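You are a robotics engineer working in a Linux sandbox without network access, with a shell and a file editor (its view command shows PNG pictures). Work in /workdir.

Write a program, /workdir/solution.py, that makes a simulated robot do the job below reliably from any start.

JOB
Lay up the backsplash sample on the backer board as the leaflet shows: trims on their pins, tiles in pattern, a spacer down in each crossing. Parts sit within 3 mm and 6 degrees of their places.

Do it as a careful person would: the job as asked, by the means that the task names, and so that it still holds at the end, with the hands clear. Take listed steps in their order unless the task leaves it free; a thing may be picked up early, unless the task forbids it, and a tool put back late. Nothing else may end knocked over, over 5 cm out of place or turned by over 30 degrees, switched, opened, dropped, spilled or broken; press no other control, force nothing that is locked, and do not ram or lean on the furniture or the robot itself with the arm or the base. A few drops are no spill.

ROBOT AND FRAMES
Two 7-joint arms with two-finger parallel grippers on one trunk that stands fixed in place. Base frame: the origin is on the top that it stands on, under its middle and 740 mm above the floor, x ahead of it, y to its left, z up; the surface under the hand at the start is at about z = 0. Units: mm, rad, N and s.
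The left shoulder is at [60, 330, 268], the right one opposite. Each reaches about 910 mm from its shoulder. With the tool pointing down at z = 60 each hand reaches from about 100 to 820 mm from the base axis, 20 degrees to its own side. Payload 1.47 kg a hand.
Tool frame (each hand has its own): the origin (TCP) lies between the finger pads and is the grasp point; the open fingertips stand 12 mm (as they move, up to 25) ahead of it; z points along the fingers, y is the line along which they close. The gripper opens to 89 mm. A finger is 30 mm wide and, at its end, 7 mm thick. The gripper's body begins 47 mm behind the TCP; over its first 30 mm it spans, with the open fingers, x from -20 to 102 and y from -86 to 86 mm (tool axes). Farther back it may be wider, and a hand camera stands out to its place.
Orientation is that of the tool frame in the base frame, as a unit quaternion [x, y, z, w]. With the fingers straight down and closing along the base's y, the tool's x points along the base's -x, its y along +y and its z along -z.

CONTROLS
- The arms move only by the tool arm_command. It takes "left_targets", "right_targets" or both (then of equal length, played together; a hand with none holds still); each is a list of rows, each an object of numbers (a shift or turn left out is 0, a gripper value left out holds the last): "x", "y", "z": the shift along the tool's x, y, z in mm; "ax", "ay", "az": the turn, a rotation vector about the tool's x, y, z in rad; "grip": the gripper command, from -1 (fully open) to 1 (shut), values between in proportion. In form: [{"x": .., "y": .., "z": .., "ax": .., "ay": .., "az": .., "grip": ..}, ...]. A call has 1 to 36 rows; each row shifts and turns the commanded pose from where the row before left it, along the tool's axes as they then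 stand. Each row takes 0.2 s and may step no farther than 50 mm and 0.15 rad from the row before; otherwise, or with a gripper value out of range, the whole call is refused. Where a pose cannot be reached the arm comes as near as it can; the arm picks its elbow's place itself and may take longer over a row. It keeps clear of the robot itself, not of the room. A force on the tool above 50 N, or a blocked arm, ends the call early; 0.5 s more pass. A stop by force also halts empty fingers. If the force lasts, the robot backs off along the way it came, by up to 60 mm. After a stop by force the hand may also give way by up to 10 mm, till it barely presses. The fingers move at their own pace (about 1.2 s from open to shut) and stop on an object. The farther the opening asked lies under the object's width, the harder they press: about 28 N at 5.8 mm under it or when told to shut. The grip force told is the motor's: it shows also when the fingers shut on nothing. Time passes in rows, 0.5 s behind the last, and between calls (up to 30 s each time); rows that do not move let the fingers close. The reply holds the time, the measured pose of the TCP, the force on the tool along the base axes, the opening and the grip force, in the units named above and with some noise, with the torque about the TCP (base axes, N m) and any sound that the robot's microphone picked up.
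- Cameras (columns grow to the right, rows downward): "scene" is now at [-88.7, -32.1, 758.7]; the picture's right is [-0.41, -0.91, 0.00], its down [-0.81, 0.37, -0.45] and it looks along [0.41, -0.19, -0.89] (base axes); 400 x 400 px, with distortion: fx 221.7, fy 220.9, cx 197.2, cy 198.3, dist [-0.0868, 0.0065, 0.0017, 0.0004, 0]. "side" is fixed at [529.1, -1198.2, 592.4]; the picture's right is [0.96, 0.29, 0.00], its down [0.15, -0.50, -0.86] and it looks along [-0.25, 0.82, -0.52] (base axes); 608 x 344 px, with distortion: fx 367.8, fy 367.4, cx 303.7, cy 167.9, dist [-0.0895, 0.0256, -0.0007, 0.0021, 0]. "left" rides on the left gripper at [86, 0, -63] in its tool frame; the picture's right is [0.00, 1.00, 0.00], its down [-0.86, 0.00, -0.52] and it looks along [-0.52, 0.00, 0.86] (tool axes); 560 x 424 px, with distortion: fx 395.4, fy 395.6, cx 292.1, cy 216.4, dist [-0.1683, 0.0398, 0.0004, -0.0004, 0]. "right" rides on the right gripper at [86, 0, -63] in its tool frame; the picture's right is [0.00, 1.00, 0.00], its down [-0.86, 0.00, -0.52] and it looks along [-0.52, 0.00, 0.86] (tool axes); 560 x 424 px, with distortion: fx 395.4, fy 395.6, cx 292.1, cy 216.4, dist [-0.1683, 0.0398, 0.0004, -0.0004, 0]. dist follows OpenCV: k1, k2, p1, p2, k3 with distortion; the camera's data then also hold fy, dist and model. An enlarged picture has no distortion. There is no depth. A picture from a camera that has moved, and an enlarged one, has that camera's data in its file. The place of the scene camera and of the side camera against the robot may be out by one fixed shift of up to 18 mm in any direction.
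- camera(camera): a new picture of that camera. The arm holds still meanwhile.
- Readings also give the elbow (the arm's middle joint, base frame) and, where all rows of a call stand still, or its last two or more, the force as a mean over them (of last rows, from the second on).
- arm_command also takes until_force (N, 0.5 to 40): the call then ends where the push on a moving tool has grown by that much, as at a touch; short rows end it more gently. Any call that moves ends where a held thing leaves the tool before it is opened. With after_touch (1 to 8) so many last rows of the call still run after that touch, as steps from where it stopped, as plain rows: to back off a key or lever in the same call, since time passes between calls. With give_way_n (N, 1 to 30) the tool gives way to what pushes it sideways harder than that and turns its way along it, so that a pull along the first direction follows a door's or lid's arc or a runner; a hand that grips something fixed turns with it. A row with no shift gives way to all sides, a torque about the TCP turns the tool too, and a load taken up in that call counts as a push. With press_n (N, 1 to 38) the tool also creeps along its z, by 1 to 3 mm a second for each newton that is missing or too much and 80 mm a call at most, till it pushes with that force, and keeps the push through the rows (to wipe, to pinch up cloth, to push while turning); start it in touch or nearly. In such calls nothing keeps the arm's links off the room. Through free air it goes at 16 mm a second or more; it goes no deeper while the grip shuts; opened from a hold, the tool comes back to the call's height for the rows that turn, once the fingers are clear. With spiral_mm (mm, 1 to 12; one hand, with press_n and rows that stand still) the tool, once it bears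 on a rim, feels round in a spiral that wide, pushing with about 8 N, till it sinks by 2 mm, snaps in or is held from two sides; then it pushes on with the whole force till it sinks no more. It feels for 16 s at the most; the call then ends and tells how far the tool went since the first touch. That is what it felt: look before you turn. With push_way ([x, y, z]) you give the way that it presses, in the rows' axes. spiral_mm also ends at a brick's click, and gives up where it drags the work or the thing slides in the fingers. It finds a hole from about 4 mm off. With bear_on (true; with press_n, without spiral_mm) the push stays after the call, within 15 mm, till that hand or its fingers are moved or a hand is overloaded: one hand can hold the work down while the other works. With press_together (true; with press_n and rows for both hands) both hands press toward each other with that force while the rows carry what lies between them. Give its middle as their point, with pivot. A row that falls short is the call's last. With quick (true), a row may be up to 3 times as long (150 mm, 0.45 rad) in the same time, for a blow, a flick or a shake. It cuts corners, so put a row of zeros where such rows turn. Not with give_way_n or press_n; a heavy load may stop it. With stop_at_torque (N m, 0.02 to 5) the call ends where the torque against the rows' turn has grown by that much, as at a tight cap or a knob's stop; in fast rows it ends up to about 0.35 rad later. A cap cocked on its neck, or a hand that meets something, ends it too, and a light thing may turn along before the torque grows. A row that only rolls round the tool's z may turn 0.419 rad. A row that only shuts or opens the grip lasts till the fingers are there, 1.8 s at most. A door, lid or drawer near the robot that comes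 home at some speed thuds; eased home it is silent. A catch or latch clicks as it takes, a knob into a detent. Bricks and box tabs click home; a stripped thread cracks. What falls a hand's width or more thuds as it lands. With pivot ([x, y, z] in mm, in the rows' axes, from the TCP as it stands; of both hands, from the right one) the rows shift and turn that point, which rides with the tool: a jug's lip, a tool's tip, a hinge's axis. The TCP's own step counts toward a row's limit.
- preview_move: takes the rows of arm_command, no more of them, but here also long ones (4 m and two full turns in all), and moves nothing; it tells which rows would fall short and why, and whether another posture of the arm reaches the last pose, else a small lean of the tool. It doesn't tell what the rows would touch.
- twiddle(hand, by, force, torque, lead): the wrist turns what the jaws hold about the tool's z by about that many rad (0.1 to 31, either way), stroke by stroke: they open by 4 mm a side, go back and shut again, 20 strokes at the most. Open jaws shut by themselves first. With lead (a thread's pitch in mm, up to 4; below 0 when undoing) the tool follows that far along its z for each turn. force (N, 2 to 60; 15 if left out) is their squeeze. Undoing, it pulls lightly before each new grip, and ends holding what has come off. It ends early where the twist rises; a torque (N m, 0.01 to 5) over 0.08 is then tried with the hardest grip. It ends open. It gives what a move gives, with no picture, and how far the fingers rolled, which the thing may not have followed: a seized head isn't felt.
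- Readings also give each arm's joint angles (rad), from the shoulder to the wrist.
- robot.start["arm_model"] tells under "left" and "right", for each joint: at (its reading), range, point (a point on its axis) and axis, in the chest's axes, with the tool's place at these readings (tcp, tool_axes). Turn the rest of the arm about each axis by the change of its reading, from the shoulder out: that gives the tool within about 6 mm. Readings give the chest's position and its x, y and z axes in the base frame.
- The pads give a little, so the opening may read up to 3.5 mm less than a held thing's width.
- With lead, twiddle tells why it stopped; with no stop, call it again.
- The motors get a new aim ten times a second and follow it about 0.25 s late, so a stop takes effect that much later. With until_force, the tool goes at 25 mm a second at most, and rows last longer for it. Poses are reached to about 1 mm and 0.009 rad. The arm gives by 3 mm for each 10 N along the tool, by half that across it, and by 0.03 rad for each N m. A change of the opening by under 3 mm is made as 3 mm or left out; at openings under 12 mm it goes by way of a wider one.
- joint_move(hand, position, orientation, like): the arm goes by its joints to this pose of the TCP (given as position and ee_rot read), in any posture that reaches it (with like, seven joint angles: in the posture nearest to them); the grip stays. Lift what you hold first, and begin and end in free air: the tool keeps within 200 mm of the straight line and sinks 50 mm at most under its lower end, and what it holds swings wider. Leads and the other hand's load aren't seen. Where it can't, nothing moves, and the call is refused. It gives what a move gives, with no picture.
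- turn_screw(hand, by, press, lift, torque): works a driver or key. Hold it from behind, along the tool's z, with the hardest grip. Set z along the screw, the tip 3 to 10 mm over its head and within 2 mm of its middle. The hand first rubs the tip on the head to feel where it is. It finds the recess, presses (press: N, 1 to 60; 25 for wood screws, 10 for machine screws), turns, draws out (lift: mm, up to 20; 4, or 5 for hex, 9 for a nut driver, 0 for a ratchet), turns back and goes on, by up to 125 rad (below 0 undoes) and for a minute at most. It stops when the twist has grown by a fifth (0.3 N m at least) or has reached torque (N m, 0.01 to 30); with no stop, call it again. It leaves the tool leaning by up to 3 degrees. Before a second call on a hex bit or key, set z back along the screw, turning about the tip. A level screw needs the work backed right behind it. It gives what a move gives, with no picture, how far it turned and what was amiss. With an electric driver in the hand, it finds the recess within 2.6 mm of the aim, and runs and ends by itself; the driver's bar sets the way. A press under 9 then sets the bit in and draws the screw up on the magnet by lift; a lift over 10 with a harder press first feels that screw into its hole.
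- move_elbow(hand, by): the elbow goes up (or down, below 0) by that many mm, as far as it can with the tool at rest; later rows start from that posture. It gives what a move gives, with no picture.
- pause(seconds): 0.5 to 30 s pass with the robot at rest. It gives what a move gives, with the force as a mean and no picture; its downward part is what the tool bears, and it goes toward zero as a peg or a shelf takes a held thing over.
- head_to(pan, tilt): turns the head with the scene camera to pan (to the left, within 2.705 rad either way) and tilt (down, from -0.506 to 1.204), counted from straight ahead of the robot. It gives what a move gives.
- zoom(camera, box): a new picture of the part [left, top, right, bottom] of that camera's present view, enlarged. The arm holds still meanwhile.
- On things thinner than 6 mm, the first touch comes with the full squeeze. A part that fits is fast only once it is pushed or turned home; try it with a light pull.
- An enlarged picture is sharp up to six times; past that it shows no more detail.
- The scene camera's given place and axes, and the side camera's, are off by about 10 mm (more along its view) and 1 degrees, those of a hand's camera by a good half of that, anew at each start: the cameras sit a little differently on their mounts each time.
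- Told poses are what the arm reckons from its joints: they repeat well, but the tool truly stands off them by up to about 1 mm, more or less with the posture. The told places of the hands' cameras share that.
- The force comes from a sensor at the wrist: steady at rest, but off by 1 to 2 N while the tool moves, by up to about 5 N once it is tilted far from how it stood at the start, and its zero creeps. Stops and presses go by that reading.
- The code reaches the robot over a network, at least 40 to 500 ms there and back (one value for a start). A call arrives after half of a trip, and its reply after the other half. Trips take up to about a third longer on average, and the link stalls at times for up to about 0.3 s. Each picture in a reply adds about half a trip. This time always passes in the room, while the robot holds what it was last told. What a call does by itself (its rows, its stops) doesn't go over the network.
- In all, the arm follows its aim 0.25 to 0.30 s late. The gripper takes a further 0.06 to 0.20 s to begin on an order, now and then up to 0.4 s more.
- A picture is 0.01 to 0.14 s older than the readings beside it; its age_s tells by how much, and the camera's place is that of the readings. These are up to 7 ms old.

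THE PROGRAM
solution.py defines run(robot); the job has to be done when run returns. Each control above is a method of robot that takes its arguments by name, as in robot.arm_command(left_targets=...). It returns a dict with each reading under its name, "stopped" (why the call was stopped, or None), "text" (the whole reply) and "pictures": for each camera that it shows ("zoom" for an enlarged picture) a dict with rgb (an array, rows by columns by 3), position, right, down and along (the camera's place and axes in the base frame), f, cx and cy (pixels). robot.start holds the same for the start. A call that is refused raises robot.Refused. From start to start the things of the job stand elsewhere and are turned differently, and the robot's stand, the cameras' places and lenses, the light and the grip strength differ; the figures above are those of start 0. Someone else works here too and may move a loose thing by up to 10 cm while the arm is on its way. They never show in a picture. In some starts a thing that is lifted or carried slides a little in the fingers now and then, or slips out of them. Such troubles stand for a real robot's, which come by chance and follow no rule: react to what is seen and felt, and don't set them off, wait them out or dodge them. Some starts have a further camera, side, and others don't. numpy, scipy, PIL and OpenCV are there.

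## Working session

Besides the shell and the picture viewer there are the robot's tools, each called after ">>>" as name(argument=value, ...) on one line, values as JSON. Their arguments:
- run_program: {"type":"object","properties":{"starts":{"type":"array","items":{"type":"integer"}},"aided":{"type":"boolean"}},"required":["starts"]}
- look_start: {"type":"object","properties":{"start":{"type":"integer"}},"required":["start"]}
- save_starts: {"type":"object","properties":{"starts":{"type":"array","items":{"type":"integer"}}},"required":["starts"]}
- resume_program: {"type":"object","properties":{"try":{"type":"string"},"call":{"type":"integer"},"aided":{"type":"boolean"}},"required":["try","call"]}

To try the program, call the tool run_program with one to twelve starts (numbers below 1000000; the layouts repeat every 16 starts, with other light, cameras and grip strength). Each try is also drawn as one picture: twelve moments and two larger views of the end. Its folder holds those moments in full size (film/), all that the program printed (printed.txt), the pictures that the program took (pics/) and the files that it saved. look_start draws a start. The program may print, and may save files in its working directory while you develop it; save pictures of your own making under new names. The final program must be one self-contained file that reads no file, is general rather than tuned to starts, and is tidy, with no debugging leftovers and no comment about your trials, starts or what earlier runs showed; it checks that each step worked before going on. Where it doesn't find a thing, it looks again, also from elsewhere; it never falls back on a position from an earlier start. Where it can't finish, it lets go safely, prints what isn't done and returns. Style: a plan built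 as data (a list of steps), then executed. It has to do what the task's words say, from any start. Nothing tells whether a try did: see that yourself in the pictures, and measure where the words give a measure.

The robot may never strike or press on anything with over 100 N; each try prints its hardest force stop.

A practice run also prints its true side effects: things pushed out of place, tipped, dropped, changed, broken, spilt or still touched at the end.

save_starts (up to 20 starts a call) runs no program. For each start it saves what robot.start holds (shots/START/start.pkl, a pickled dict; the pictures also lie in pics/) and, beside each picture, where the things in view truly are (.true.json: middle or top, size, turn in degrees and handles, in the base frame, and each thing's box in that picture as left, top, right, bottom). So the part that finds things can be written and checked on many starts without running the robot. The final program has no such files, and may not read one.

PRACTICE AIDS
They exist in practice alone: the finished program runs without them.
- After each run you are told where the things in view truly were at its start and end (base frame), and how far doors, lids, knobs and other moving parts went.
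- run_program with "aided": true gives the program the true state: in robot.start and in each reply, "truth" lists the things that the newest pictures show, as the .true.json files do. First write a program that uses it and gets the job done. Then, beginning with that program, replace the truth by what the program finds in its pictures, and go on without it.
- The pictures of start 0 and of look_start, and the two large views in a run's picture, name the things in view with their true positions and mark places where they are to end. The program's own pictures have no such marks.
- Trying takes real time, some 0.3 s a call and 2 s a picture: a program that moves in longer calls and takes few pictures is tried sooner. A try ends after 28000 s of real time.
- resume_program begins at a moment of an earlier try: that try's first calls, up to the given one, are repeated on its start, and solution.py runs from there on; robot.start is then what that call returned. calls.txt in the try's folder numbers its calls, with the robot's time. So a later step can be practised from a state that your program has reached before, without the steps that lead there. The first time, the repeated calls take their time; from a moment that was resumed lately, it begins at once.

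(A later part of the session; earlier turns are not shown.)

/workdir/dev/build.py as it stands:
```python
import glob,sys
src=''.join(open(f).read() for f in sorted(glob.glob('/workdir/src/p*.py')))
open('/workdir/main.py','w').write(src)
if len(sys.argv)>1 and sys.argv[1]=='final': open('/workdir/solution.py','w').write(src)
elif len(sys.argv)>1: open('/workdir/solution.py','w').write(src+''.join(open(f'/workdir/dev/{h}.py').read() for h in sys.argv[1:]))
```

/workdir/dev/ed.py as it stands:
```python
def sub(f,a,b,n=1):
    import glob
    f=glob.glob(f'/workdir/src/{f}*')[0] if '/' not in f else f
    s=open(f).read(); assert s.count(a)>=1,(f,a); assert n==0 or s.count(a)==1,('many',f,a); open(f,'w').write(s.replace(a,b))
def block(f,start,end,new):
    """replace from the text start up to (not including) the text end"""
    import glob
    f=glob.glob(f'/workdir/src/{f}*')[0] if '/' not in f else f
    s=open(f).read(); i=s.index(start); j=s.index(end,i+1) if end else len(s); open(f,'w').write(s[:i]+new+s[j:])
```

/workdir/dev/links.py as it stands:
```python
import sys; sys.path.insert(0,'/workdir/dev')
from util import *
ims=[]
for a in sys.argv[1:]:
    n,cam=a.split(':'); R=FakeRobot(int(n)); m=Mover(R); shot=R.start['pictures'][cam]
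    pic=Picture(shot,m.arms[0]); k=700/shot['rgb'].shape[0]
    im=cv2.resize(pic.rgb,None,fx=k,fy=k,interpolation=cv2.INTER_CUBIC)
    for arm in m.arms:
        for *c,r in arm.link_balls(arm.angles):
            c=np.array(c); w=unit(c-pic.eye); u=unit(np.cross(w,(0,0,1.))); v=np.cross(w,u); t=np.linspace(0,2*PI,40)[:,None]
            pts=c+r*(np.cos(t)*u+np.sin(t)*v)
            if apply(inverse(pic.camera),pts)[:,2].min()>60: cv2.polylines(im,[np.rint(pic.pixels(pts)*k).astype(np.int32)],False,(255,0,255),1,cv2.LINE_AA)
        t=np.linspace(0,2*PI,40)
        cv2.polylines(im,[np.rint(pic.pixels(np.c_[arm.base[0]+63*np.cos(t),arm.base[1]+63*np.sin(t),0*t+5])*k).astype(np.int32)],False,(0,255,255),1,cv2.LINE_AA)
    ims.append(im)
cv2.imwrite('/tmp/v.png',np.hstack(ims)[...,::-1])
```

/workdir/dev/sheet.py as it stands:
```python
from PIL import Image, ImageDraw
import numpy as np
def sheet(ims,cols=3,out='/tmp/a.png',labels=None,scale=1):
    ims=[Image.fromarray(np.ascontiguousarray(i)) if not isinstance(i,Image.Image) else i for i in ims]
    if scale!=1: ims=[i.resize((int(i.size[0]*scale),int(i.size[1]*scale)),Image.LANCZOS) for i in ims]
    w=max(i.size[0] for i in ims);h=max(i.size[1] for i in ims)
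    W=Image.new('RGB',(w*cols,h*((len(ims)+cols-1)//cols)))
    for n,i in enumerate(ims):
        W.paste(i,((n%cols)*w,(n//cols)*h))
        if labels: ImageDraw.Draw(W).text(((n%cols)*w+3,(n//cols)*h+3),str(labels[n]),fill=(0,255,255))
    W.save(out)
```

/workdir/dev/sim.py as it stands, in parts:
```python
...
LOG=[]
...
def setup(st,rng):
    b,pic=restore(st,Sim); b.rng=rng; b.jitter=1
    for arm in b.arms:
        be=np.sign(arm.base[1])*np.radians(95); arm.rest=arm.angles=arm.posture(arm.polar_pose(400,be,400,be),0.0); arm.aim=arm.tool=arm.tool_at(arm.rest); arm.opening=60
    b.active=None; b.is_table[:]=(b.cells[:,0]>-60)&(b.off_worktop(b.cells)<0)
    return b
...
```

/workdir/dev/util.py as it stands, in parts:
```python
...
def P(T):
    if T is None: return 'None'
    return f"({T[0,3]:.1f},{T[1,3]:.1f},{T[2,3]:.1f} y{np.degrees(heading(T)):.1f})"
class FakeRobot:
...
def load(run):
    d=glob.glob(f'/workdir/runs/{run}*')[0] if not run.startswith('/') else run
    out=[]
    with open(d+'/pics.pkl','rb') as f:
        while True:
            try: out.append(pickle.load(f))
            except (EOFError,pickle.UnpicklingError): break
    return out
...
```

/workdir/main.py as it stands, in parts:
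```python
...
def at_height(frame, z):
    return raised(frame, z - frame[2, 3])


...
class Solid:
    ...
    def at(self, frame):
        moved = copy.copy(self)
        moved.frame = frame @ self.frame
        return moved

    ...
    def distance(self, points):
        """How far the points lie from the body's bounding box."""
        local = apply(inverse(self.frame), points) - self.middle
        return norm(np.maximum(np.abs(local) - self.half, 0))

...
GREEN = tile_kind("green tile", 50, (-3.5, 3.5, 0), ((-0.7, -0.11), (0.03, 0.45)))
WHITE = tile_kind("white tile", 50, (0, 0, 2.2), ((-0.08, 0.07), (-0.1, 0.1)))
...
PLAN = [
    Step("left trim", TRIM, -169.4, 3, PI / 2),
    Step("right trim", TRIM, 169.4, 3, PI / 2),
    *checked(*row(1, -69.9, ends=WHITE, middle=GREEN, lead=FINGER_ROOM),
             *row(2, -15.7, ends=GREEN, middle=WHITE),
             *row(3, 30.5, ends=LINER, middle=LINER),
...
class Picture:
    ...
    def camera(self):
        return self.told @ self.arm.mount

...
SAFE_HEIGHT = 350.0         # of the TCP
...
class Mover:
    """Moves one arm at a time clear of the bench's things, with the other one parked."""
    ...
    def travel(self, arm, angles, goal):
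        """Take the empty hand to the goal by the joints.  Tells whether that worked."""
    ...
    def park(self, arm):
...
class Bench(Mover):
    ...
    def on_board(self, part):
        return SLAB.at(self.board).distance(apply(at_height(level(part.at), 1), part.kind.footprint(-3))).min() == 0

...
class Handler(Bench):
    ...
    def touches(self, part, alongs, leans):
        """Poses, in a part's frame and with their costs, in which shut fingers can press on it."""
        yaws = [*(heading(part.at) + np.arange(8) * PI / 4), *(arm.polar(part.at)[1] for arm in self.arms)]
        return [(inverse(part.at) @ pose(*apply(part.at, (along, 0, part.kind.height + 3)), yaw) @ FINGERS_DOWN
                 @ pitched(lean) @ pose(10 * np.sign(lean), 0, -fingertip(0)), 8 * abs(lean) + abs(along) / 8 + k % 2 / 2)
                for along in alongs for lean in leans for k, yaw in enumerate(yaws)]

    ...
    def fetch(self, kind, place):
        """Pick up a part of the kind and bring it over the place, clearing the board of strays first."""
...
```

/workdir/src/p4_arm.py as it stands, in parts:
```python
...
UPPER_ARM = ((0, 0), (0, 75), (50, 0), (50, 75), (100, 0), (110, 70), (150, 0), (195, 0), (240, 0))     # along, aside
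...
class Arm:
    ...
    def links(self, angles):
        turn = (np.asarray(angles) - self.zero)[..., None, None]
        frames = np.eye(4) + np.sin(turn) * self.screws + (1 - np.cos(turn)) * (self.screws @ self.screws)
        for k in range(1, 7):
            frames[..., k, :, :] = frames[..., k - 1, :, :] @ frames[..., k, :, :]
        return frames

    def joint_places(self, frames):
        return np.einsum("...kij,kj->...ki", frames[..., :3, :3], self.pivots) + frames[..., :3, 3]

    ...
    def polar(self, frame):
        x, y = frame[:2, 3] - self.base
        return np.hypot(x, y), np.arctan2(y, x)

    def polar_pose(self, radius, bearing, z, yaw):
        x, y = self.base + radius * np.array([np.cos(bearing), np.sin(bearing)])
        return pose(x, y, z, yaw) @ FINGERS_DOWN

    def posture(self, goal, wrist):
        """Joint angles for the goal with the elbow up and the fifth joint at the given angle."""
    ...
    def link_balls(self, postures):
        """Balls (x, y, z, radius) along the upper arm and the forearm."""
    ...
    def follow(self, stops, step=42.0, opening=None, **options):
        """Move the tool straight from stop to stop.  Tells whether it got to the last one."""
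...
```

View /tmp/v.png

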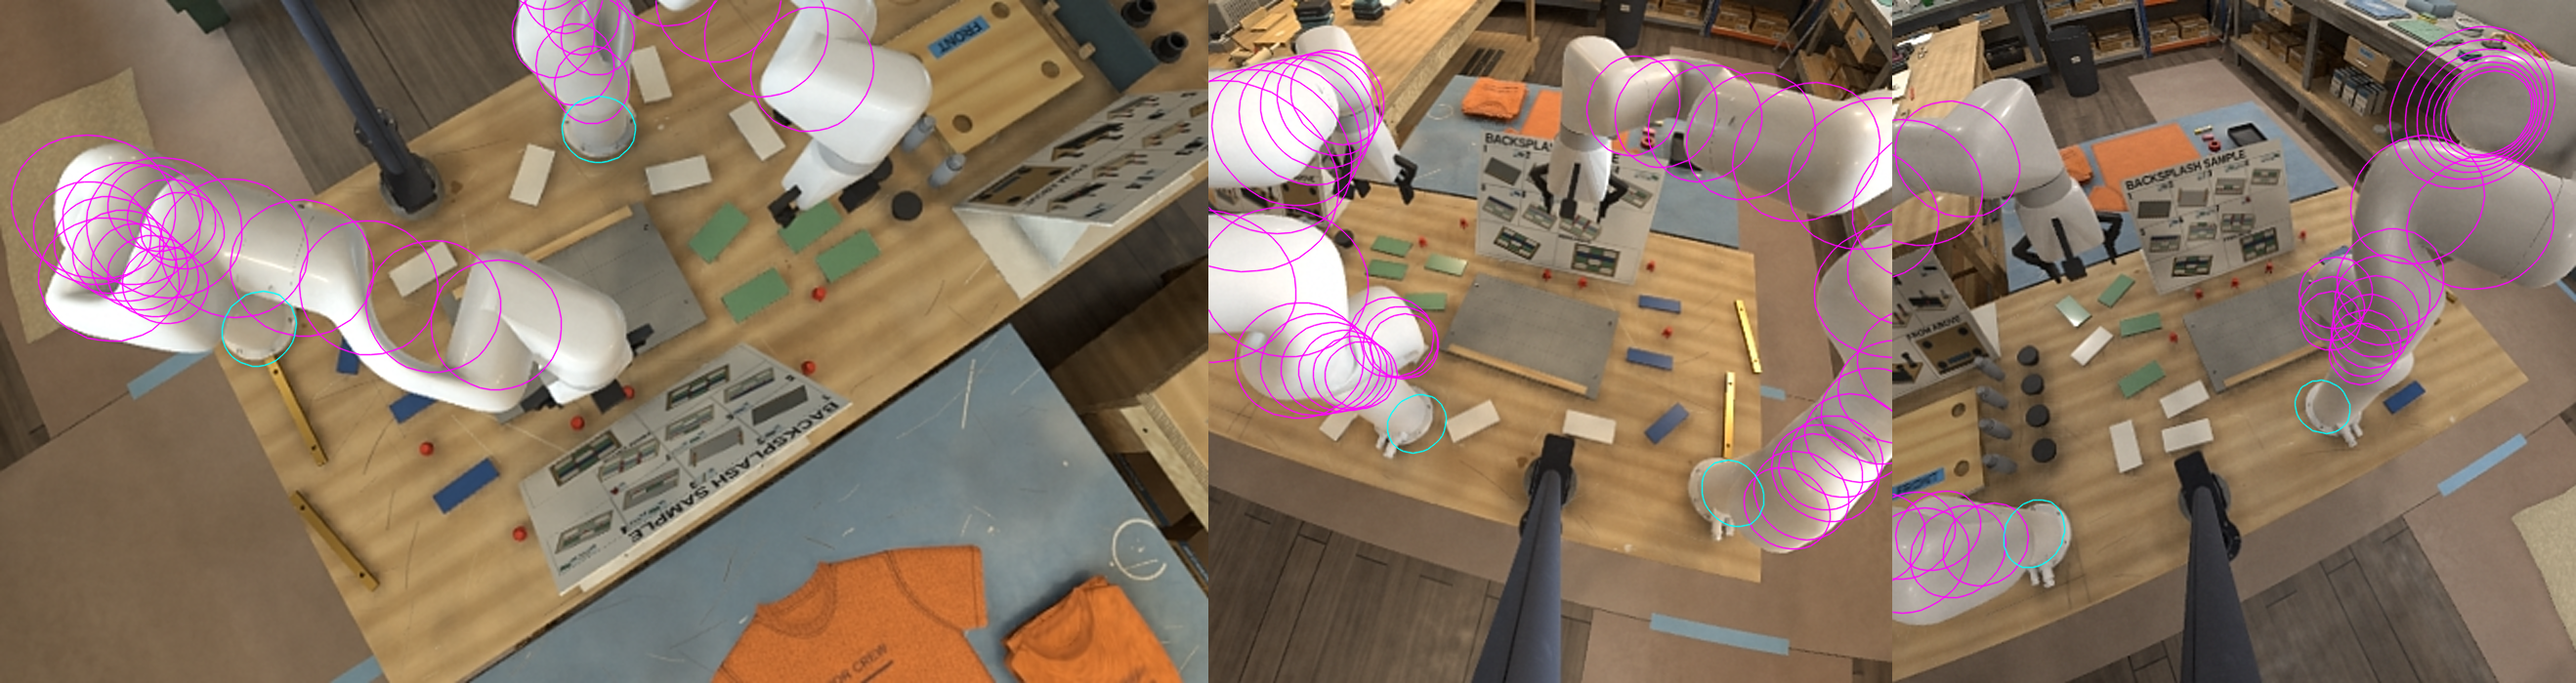

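```bash
cd /workdir && python3 - <<'E'
import sys; sys.path.insert(0,'dev')
from ed import *
block('p4','    def link_balls','    # Readings and moves','''    def link_balls(self, postures):
        """Balls (x, y, z, radius) along the upper arm and the forearm, with their one-sided brackets."""
        frames = self.links(postures)
        _, shoulder, _, elbow, _, wrist, _ = np.moveaxis(self.joint_places(frames), -2, 0)
        axes = self.sense * np.einsum("...kij,kj->k...i", frames[..., :3, :3], self.axes)
        balls = [(shoulder + along * axes[2] + aside * axes[1], radius) for along, aside, radius in UPPER_ARM]
        balls += [(elbow + aside * axes[3], 54) for aside in (-45, 10)]
        balls += [(wrist - back * axes[4] + aside * axes[5], radius) for back, aside, radius in FOREARM]
        return np.stack([np.insert(centre, 3, radius, axis=-1) for centre, radius in balls], axis=-2)

''')
block('p4','UPPER_ARM =','HEAD_POST','''UPPER_ARM = (*((along, 0, 50) for along in range(0, 251, 50)), *((along, 75, 50) for along in (0, 55, 110)))
FOREARM = (*((back, 0, 52) for back in range(0, 351, 50)), (0, -52, 40), (50, -52, 36), (100, -35, 36))
''')
E
python3 dev/build.py; python3 dev/links.py 10:side 13:scene; python3 - <<'E'
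import cv2
im=cv2.imread('/tmp/v.png'); a=cv2.resize(im[:480,:1000],None,fx=1.3,fy=1.3); b=cv2.resize(im[:,1237:],(624,624))
import numpy as np; cv2.imwrite('/tmp/v.png',np.hstack([a,b]))
E
```

```text
(no output)
```

View /tmp/v.png

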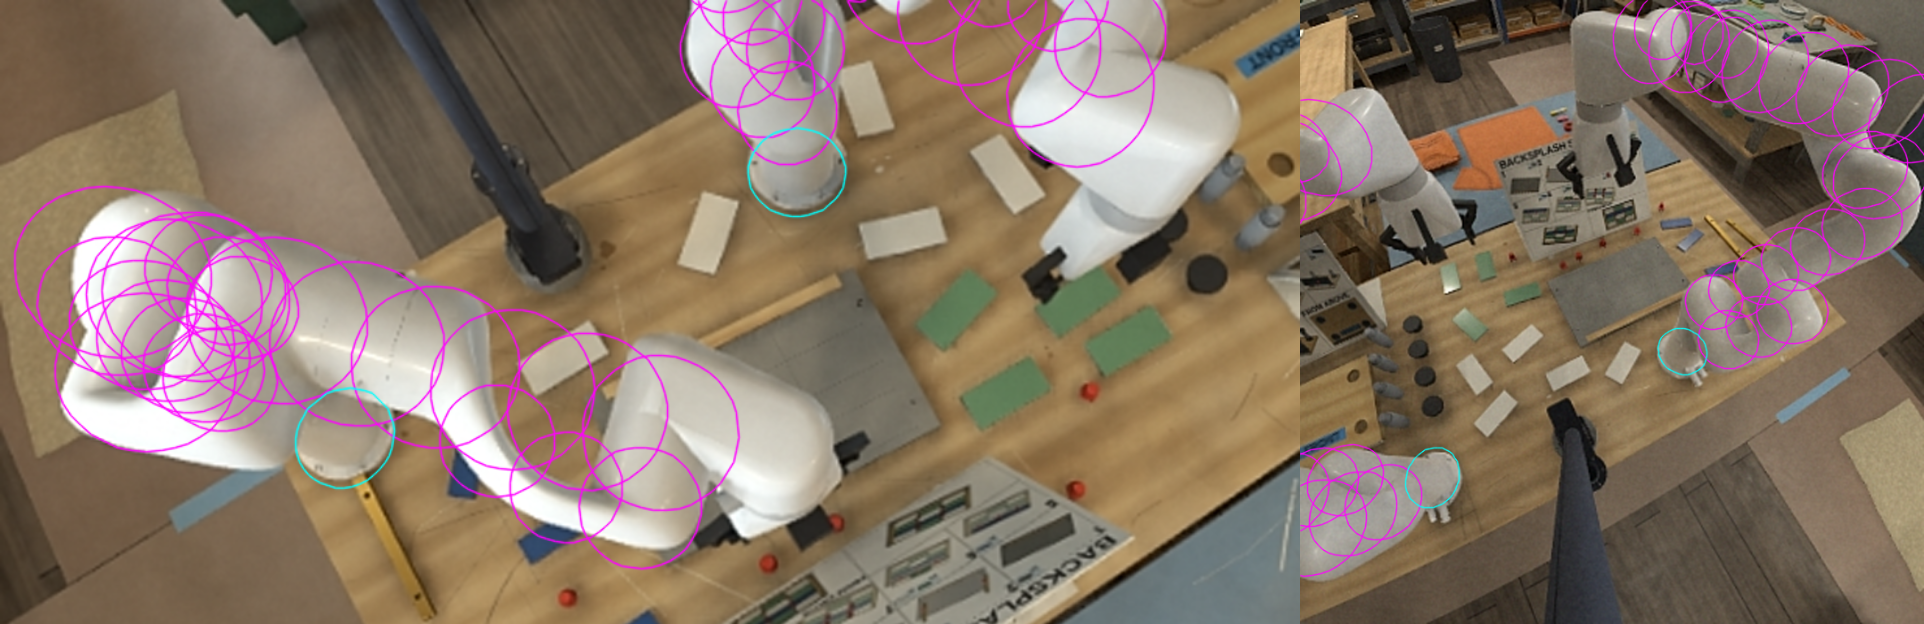

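```bash
cd /workdir && python3 - <<'E'
import sys; sys.path.insert(0,'/workdir/dev')
from util import *
for n in range(16):
    R=FakeRobot(n); m=Mover(R); o=[]
    for a in m.arms:
        f=a.links(a.angles); ax=a.sense*np.einsum("kij,kj->ki", f[:, :3, :3], a.axes); be=a.polar(a.tool)[1]; left=np.array([-np.sin(be),np.cos(be),0])
        o.append(f"{a.side} sense {a.sense:+.0f} base {a.base.round()} bearing {np.degrees(be):.0f} q0 {a.angles[0]:.2f} sides {(ax[[1,3,5]]@left).round(1)} along_z {ax[2,2]:.1f}")
    print(n,' | '.join(o))
E
```

```text
0 left sense -1 base [ 60. 330.] bearing -41 q0 0.61 sides [-1. -1. -1.] along_z 1.0 | right sense +1 base [  60. -330.] bearing -76 q0 -1.31 sides [1. 1. 1.] along_z 1.0
1 left sense -1 base [ 60. 330.] bearing -23 q0 0.68 sides [-1. -1. -1.] along_z 1.0 | right sense +1 base [  60. -330.] bearing 14 q0 1.32 sides [0.5 0.8 0.9] along_z 0.8
2 left sense -1 base [ 60. 330.] bearing -29 q0 0.56 sides [-1. -1. -1.] along_z 1.0 | right sense +1 base [  60. -330.] bearing 11 q0 1.50 sides [0.3 0.8 0.9] along_z 0.8
3 left sense -1 base [ 60. 330.] bearing -36 q0 0.33 sides [-1. -1. -1.] along_z 1.0 | right sense +1 base [  60. -330.] bearing 6 q0 1.22 sides [0.4 0.7 0.8] along_z 0.6
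4 left sense -1 base [ 60. 330.] bearing -32 q0 0.50 sides [-1. -1. -1.] along_z 1.0 | right sense +1 base [  60. -330.] bearing -61 q0 -1.28 sides [1. 1. 1.] along_z 1.0
5 left sense -1 base [ 60. 330.] bearing -26 q0 1.02 sides [-0.8 -1.  -1. ] along_z 1.0 | right sense +1 base [  60. -330.] bearing 22 q0 1.03 sides [0.8 0.9 0.9] along_z 0.7
6 left sense -1 base [ 60. 330.] bearing -38 q0 0.81 sides [-1. -1. -1.] along_z 1.0 | right sense +1 base [  60. -330.] bearing 18 q0 1.37 sides [0.5 0.9 0.9] along_z 0.8
7 left sense -1 base [ 60. 330.] bearing -42 q0 0.54 sides [-1. -1. -1.] along_z 1.0 | right sense +1 base [  60. -330.] bearing -29 q0 -1.04 sides [0.9 1.  1. ] along_z 0.9
8 left sense -1 base [ 60. 330.] bearing -33 q0 0.12 sides [-0.9 -1.  -1. ] along_z 1.0 | right sense +1 base [  60. -330.] bearing 4 q0 1.25 sides [0.4 0.8 0.9] along_z 0.7
9 left sense -1 base [ 60. 330.] bearing -41 q0 0.57 sides [-1. -1. -1.] along_z 1.0 | right sense +1 base [  60. -330.] bearing -58 q0 -1.41 sides [0.9 1.  1. ] along_z 1.0
10 left sense -1 base [ 60. 330.] bearing 16 q0 -0.91 sides [-0.8 -1.  -1. ] along_z 0.9 | right sense +1 base [  60. -330.] bearing 45 q0 0.83 sides [1. 1. 1.] along_z 1.0
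11 left sense -1 base [ 60. 330.] bearing -41 q0 0.57 sides [-1. -1. -1.] along_z 1.0 | right sense +1 base [  60. -330.] bearing 13 q0 1.29 sides [0.5 0.8 0.9] along_z 0.7
12 left sense -1 base [ 60. 330.] bearing -23 q0 0.69 sides [-1. -1. -1.] along_z 1.0 | right sense +1 base [  60. -330.] bearing 20 q0 1.40 sides [0.5 0.9 0.9] along_z 0.9
13 left sense -1 base [ 60. 330.] bearing -39 q0 0.81 sides [-1. -1. -1.] along_z 1.0 | right sense +1 base [  60. -330.] bearing 12 q0 1.28 sides [0.5 0.8 0.9] along_z 0.7
14 left sense -1 base [ 60. 330.] bearing -30 q0 0.49 sides [-1. -1. -1.] along_z 1.0 | right sense +1 base [  60. -330.] bearing 14 q0 1.30 sides [0.5 0.8 0.9] along_z 0.7
15 left sense -1 base [ 60. 330.] bearing -28 q0 0.31 sides [-1. -1. -1.] along_z 1.0 | right sense +1 base [  60. -330.] bearing -59 q0 -1.29 sides [1. 1. 1.] along_z 1.0
```

```bash
cd /workdir && export OMP_NUM_THREADS=1; cat > /tmp/t1.py <<'E'
import sys; sys.path.insert(0,'/workdir/dev')
from sim import *
S={s['n']:s for s in load('017_start213')}
b=setup(S[116],np.random.default_rng(0)); arm=b.arms[1]
part=[p for p in b.loose if p.at[0,3]>850][0]
for lean in (0.5,0.6,0.75):
  for al in (0,37):
    touch,c=b.touches(part,{al},(lean,))[-1]
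    T=part.at@touch; q=arm.posture(T,0.0)
    print(P(T),lean,q)
    if q is None: continue
    L=arm.link_balls(q)
    for s in b.tall[2:3]: print((s.distance(L[:,:3])-L[:,3]-10).round())
b.loose=[p for p in b.loose if not b.on_board(p)]
for kind in (WHITE,GREEN):
    t=time.time(); LOG.clear()
    try: b.fetch(kind,b.board@PLAN[12+(kind is GREEN)].place)
    except Setback as e: print(e)
    b.held=None; print(LOG,time.time()-t)
E
python3 /tmp/t1.py
```

```text
(897.0,-227.6,38.4 y7.0) 0.5 None
(890.4,-191.2,38.4 y7.0) 0.5 None
(894.4,-227.9,37.9 y7.0) 0.6 [ 0.12  1.35 -0.    0.69  0.    0.51  0.  ]
[ 82.  42.  13.  13.  24.  35. 119.  89.  74. -24.  23.  41.  21.  23.  29.  36.  42.  51.  63.  34.   3.   9.]
(887.8,-191.5,37.9 y7.0) 0.6 [ 0.18  1.33 -0.04  0.71  0.    0.5   0.07]
[ 82.  44.  19.  21.  35.  49. 123.  94.  81.  -7.  39.  58.  45.  48.  53.  59.  64.  70.  80.  45.  23.  35.]
(890.6,-228.4,36.8 y7.0) 0.75 [ 0.12  1.24 -0.    0.98  0.    0.17  0.  ]
[ 82.  44.  19.  22.  37.  53. 119.  92.  80.  -2.  38.   9.   2.  13.  24.  35.  46.  62.  83.   5. -22.  -1.]
(884.0,-192.0,36.8 y7.0) 0.75 [ 0.2   1.24 -0.06  1.    0.    0.16  0.08]
[ 82.  47.  25.  31.  48.  67. 124.  98.  88.  14.  56.  28.  28.  38.  49.  60.  70.  83. 100.  13.   2.  25.]
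no white tile can be brought to its place
[] 0.11005139350891113
no green tile can be brought to its place
['drag r lean 20 to (724.1,-127.1,-0.0 y45.0)', 'drag r lean 0 to (683.5,-109.7,0.0 y44.9)', 'drag r lean 0 to (681.1,-40.3,0.0 y44.6)', 'drag r lean 0 to (681.5,30.0,0.0 y44.4)', 'drag r lean 0 to (682.5,-40.4,0.0 y44.3)', 'drag r lean 0 to (681.9,29.2,0.0 y44.3)', 'drag r lean 0 to (681.2,-40.8,0.0 y44.7)', 'drag r lean 0 to (683.0,28.9,0.0 y45.2)'] 15.029654502868652
```

```bash
cd /workdir && cat > dev/elbow.py <<'E'

def run(robot):
    import pickle
    m = Mover(robot); arm = m.arms[1]; out = []
    for each in m.arms: each.follow([at_height(each.aim, SAFE_HEIGHT)])
    m.park(m.arms[0])
    for r, be, pan, tl in ((660, -0.1, -0.6, 0.9), (660, -0.9, -1.0, 0.85), (450, -0.1, -0.7, 0.7), (660, 0.5, -0.4, 0.9)):
        g = arm.polar_pose(r, be, 380, be); print(m.travel(arm, arm.posture(g, 0.0), g))
        robot.head_to(pan=pan, tilt=tl)
        for cam in ('scene', 'side'):
            out.append((cam, robot.camera(camera=cam)['pictures'][cam], arm.angles))
    pickle.dump(out, open('views.pkl', 'wb'))
E
python3 dev/build.py elbow
```

```text
(no output)
```

>>> run_program(starts=[10])

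```text
start 10: the program crashed; ended at 6 s after 3 calls; force stops 0; side effects: none; picture: runs/018_start10/film.png
truly, at the start (base frame, mm): backer board middle [317.0, 118.0, 11.0], turned -95.0 degrees; edge trim middle [432.0, -388.0, 6.0], turned -77.0 degrees; edge trim middle [221.0, -343.0, 6.0], turned 89.0 degrees; wall tile middle [128.0, -54.0, 5.0], turned -90.0 degrees; wall tile middle [482.0, 552.0, 5.0], turned -93.0 degrees; wall tile middle [27.0, 456.0, 5.0], turned 164.0 degrees; wall tile middle [455.0, 383.0, 5.0], turned -92.0 degrees; wall tile middle [213.0, 392.0, 5.0], turned -108.0 degrees; wall tile middle [405.0, 529.0, 5.0], turned -87.0 degrees; liner tile middle [468.0, -170.0, 5.0], turned 93.0 degrees; liner tile middle [173.0, -212.0, 5.0], turned -39.0 degrees; liner tile middle [312.0, -160.0, 5.0], turned -90.0 degrees; wall tile middle [215.0, 554.0, 5.0], turned 179.0 degrees; wall tile middle [334.0, 392.0, 5.0], turned -75.0 degrees; wall tile middle [82.0, 184.0, 5.0], turned 131.0 degrees; cross spacer middle [599.0, 384.0, 14.0], turned 24.0 degrees
truly, at the end (base frame, mm): backer board middle [317.0, 118.0, 11.0], turned -95.0 degrees; edge trim middle [432.0, -388.0, 6.0], turned -77.0 degrees; edge trim middle [221.0, -343.0, 6.0], turned 89.0 degrees; wall tile middle [128.0, -54.0, 5.0], turned -90.0 degrees; wall tile middle [482.0, 552.0, 5.0], turned -93.0 degrees; wall tile middle [27.0, 456.0, 5.0], turned 164.0 degrees; wall tile middle [455.0, 383.0, 5.0], turned -92.0 degrees; wall tile middle [213.0, 392.0, 5.0], turned -108.0 degrees; wall tile middle [405.0, 529.0, 5.0], turned -87.0 degrees; liner tile middle [468.0, -170.0, 5.0], turned 93.0 degrees; liner tile middle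 [173.0, -212.0, 5.0], turned -39.0 degrees; liner tile middle [312.0, -160.0, 5.0], turned -90.0 degrees; wall tile middle [215.0, 554.0, 5.0], turned 179.0 degrees; wall tile middle [334.0, 392.0, 5.0], turned -75.0 degrees; wall tile middle [82.0, 184.0, 5.0], turned 131.0 degrees; cross spacer middle [599.0, 384.0, 14.0], turned 24.0 degrees
Traceback (most recent call last):
  File "solution.py", line 2007, in run
    g = arm.polar_pose(r, be, 380, be); print(m.travel(arm, arm.posture(g, 0.0), g))
                                              ~~~~~~~~^^^^^^^^^^^^^^^^^^^^^^^^^^^^^
  File "solution.py", line 988, in travel
    chain = self.chain(arm, angles)
  File "solution.py", line 976, in chain
    if self.swings_clear(arm, chain[-1], end, margin):
       ~~~~~~~~~~~~~~~~~^^^^^^^^^^^^^^^^^^^^^^^^^^^^^
  File "solution.py", line 950, in swings_clear
    postures = np.linspace(start, end, int(np.abs(end - start).max() / 0.05) + 2)
                                                  ~~~~^~~~~~~
TypeError: unsupported operand type(s) for -: 'NoneType' and 'float'
```

```bash
cd /workdir && sed -i 's/(660, /(570, /g; s/be, 380, be/be, 355, be/' dev/elbow.py && python3 dev/build.py elbow && python3 - <<'E'
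import sys; sys.path.insert(0,'/workdir/dev')
from util import *
a=Mover(FakeRobot(10)).arms[1]; print(a.posture(a.polar_pose(570,0,355,0),0.0))
E
```

```text
[-0.    0.36 -0.    1.22  0.    1.57 -0.  ]
```

>>> run_program(starts=[10])

```text
start 10: the program ran to its end; ended at 23 s after 19 calls; force stops 0; side effects: none; picture: runs/019_start10/film.png
truly, at the start (base frame, mm): backer board middle [317.0, 118.0, 11.0], turned -95.0 degrees; edge trim middle [432.0, -388.0, 6.0], turned -77.0 degrees; edge trim middle [221.0, -343.0, 6.0], turned 89.0 degrees; wall tile middle [128.0, -54.0, 5.0], turned -90.0 degrees; wall tile middle [482.0, 552.0, 5.0], turned -93.0 degrees; wall tile middle [27.0, 456.0, 5.0], turned 164.0 degrees; wall tile middle [455.0, 383.0, 5.0], turned -92.0 degrees; wall tile middle [213.0, 392.0, 5.0], turned -108.0 degrees; wall tile middle [405.0, 529.0, 5.0], turned -87.0 degrees; liner tile middle [468.0, -170.0, 5.0], turned 93.0 degrees; liner tile middle [173.0, -212.0, 5.0], turned -39.0 degrees; liner tile middle [312.0, -160.0, 5.0], turned -90.0 degrees; wall tile middle [215.0, 554.0, 5.0], turned 179.0 degrees; wall tile middle [334.0, 392.0, 5.0], turned -75.0 degrees; wall tile middle [82.0, 184.0, 5.0], turned 131.0 degrees; cross spacer middle [599.0, 384.0, 14.0], turned 24.0 degrees
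truly, at the end (base frame, mm): backer board middle [317.0, 118.0, 11.0], turned -95.0 degrees; edge trim middle [432.0, -388.0, 6.0], turned -77.0 degrees; edge trim middle [221.0, -343.0, 6.0], turned 89.0 degrees; wall tile middle [128.0, -54.0, 5.0], turned -90.0 degrees; wall tile middle [482.0, 552.0, 5.0], turned -93.0 degrees; wall tile middle [27.0, 456.0, 5.0], turned 164.0 degrees; wall tile middle [455.0, 383.0, 5.0], turned -92.0 degrees; wall tile middle [213.0, 392.0, 5.0], turned -108.0 degrees; wall tile middle [405.0, 529.0, 5.0], turned -87.0 degrees; liner tile middle [468.0, -170.0, 5.0], turned 93.0 degrees; liner tile middle [173.0, -212.0, 5.0], turned -39.0 degrees; liner tile middle [312.0, -160.0, 5.0], turned -90.0 degrees; wall tile middle [215.0, 554.0, 5.0], turned 179.0 degrees; wall tile middle [334.0, 392.0, 5.0], turned -75.0 degrees; wall tile middle [82.0, 184.0, 5.0], turned 131.0 degrees; cross spacer middle [599.0, 384.0, 14.0], turned 24.0 degrees
True
True
True
True
```

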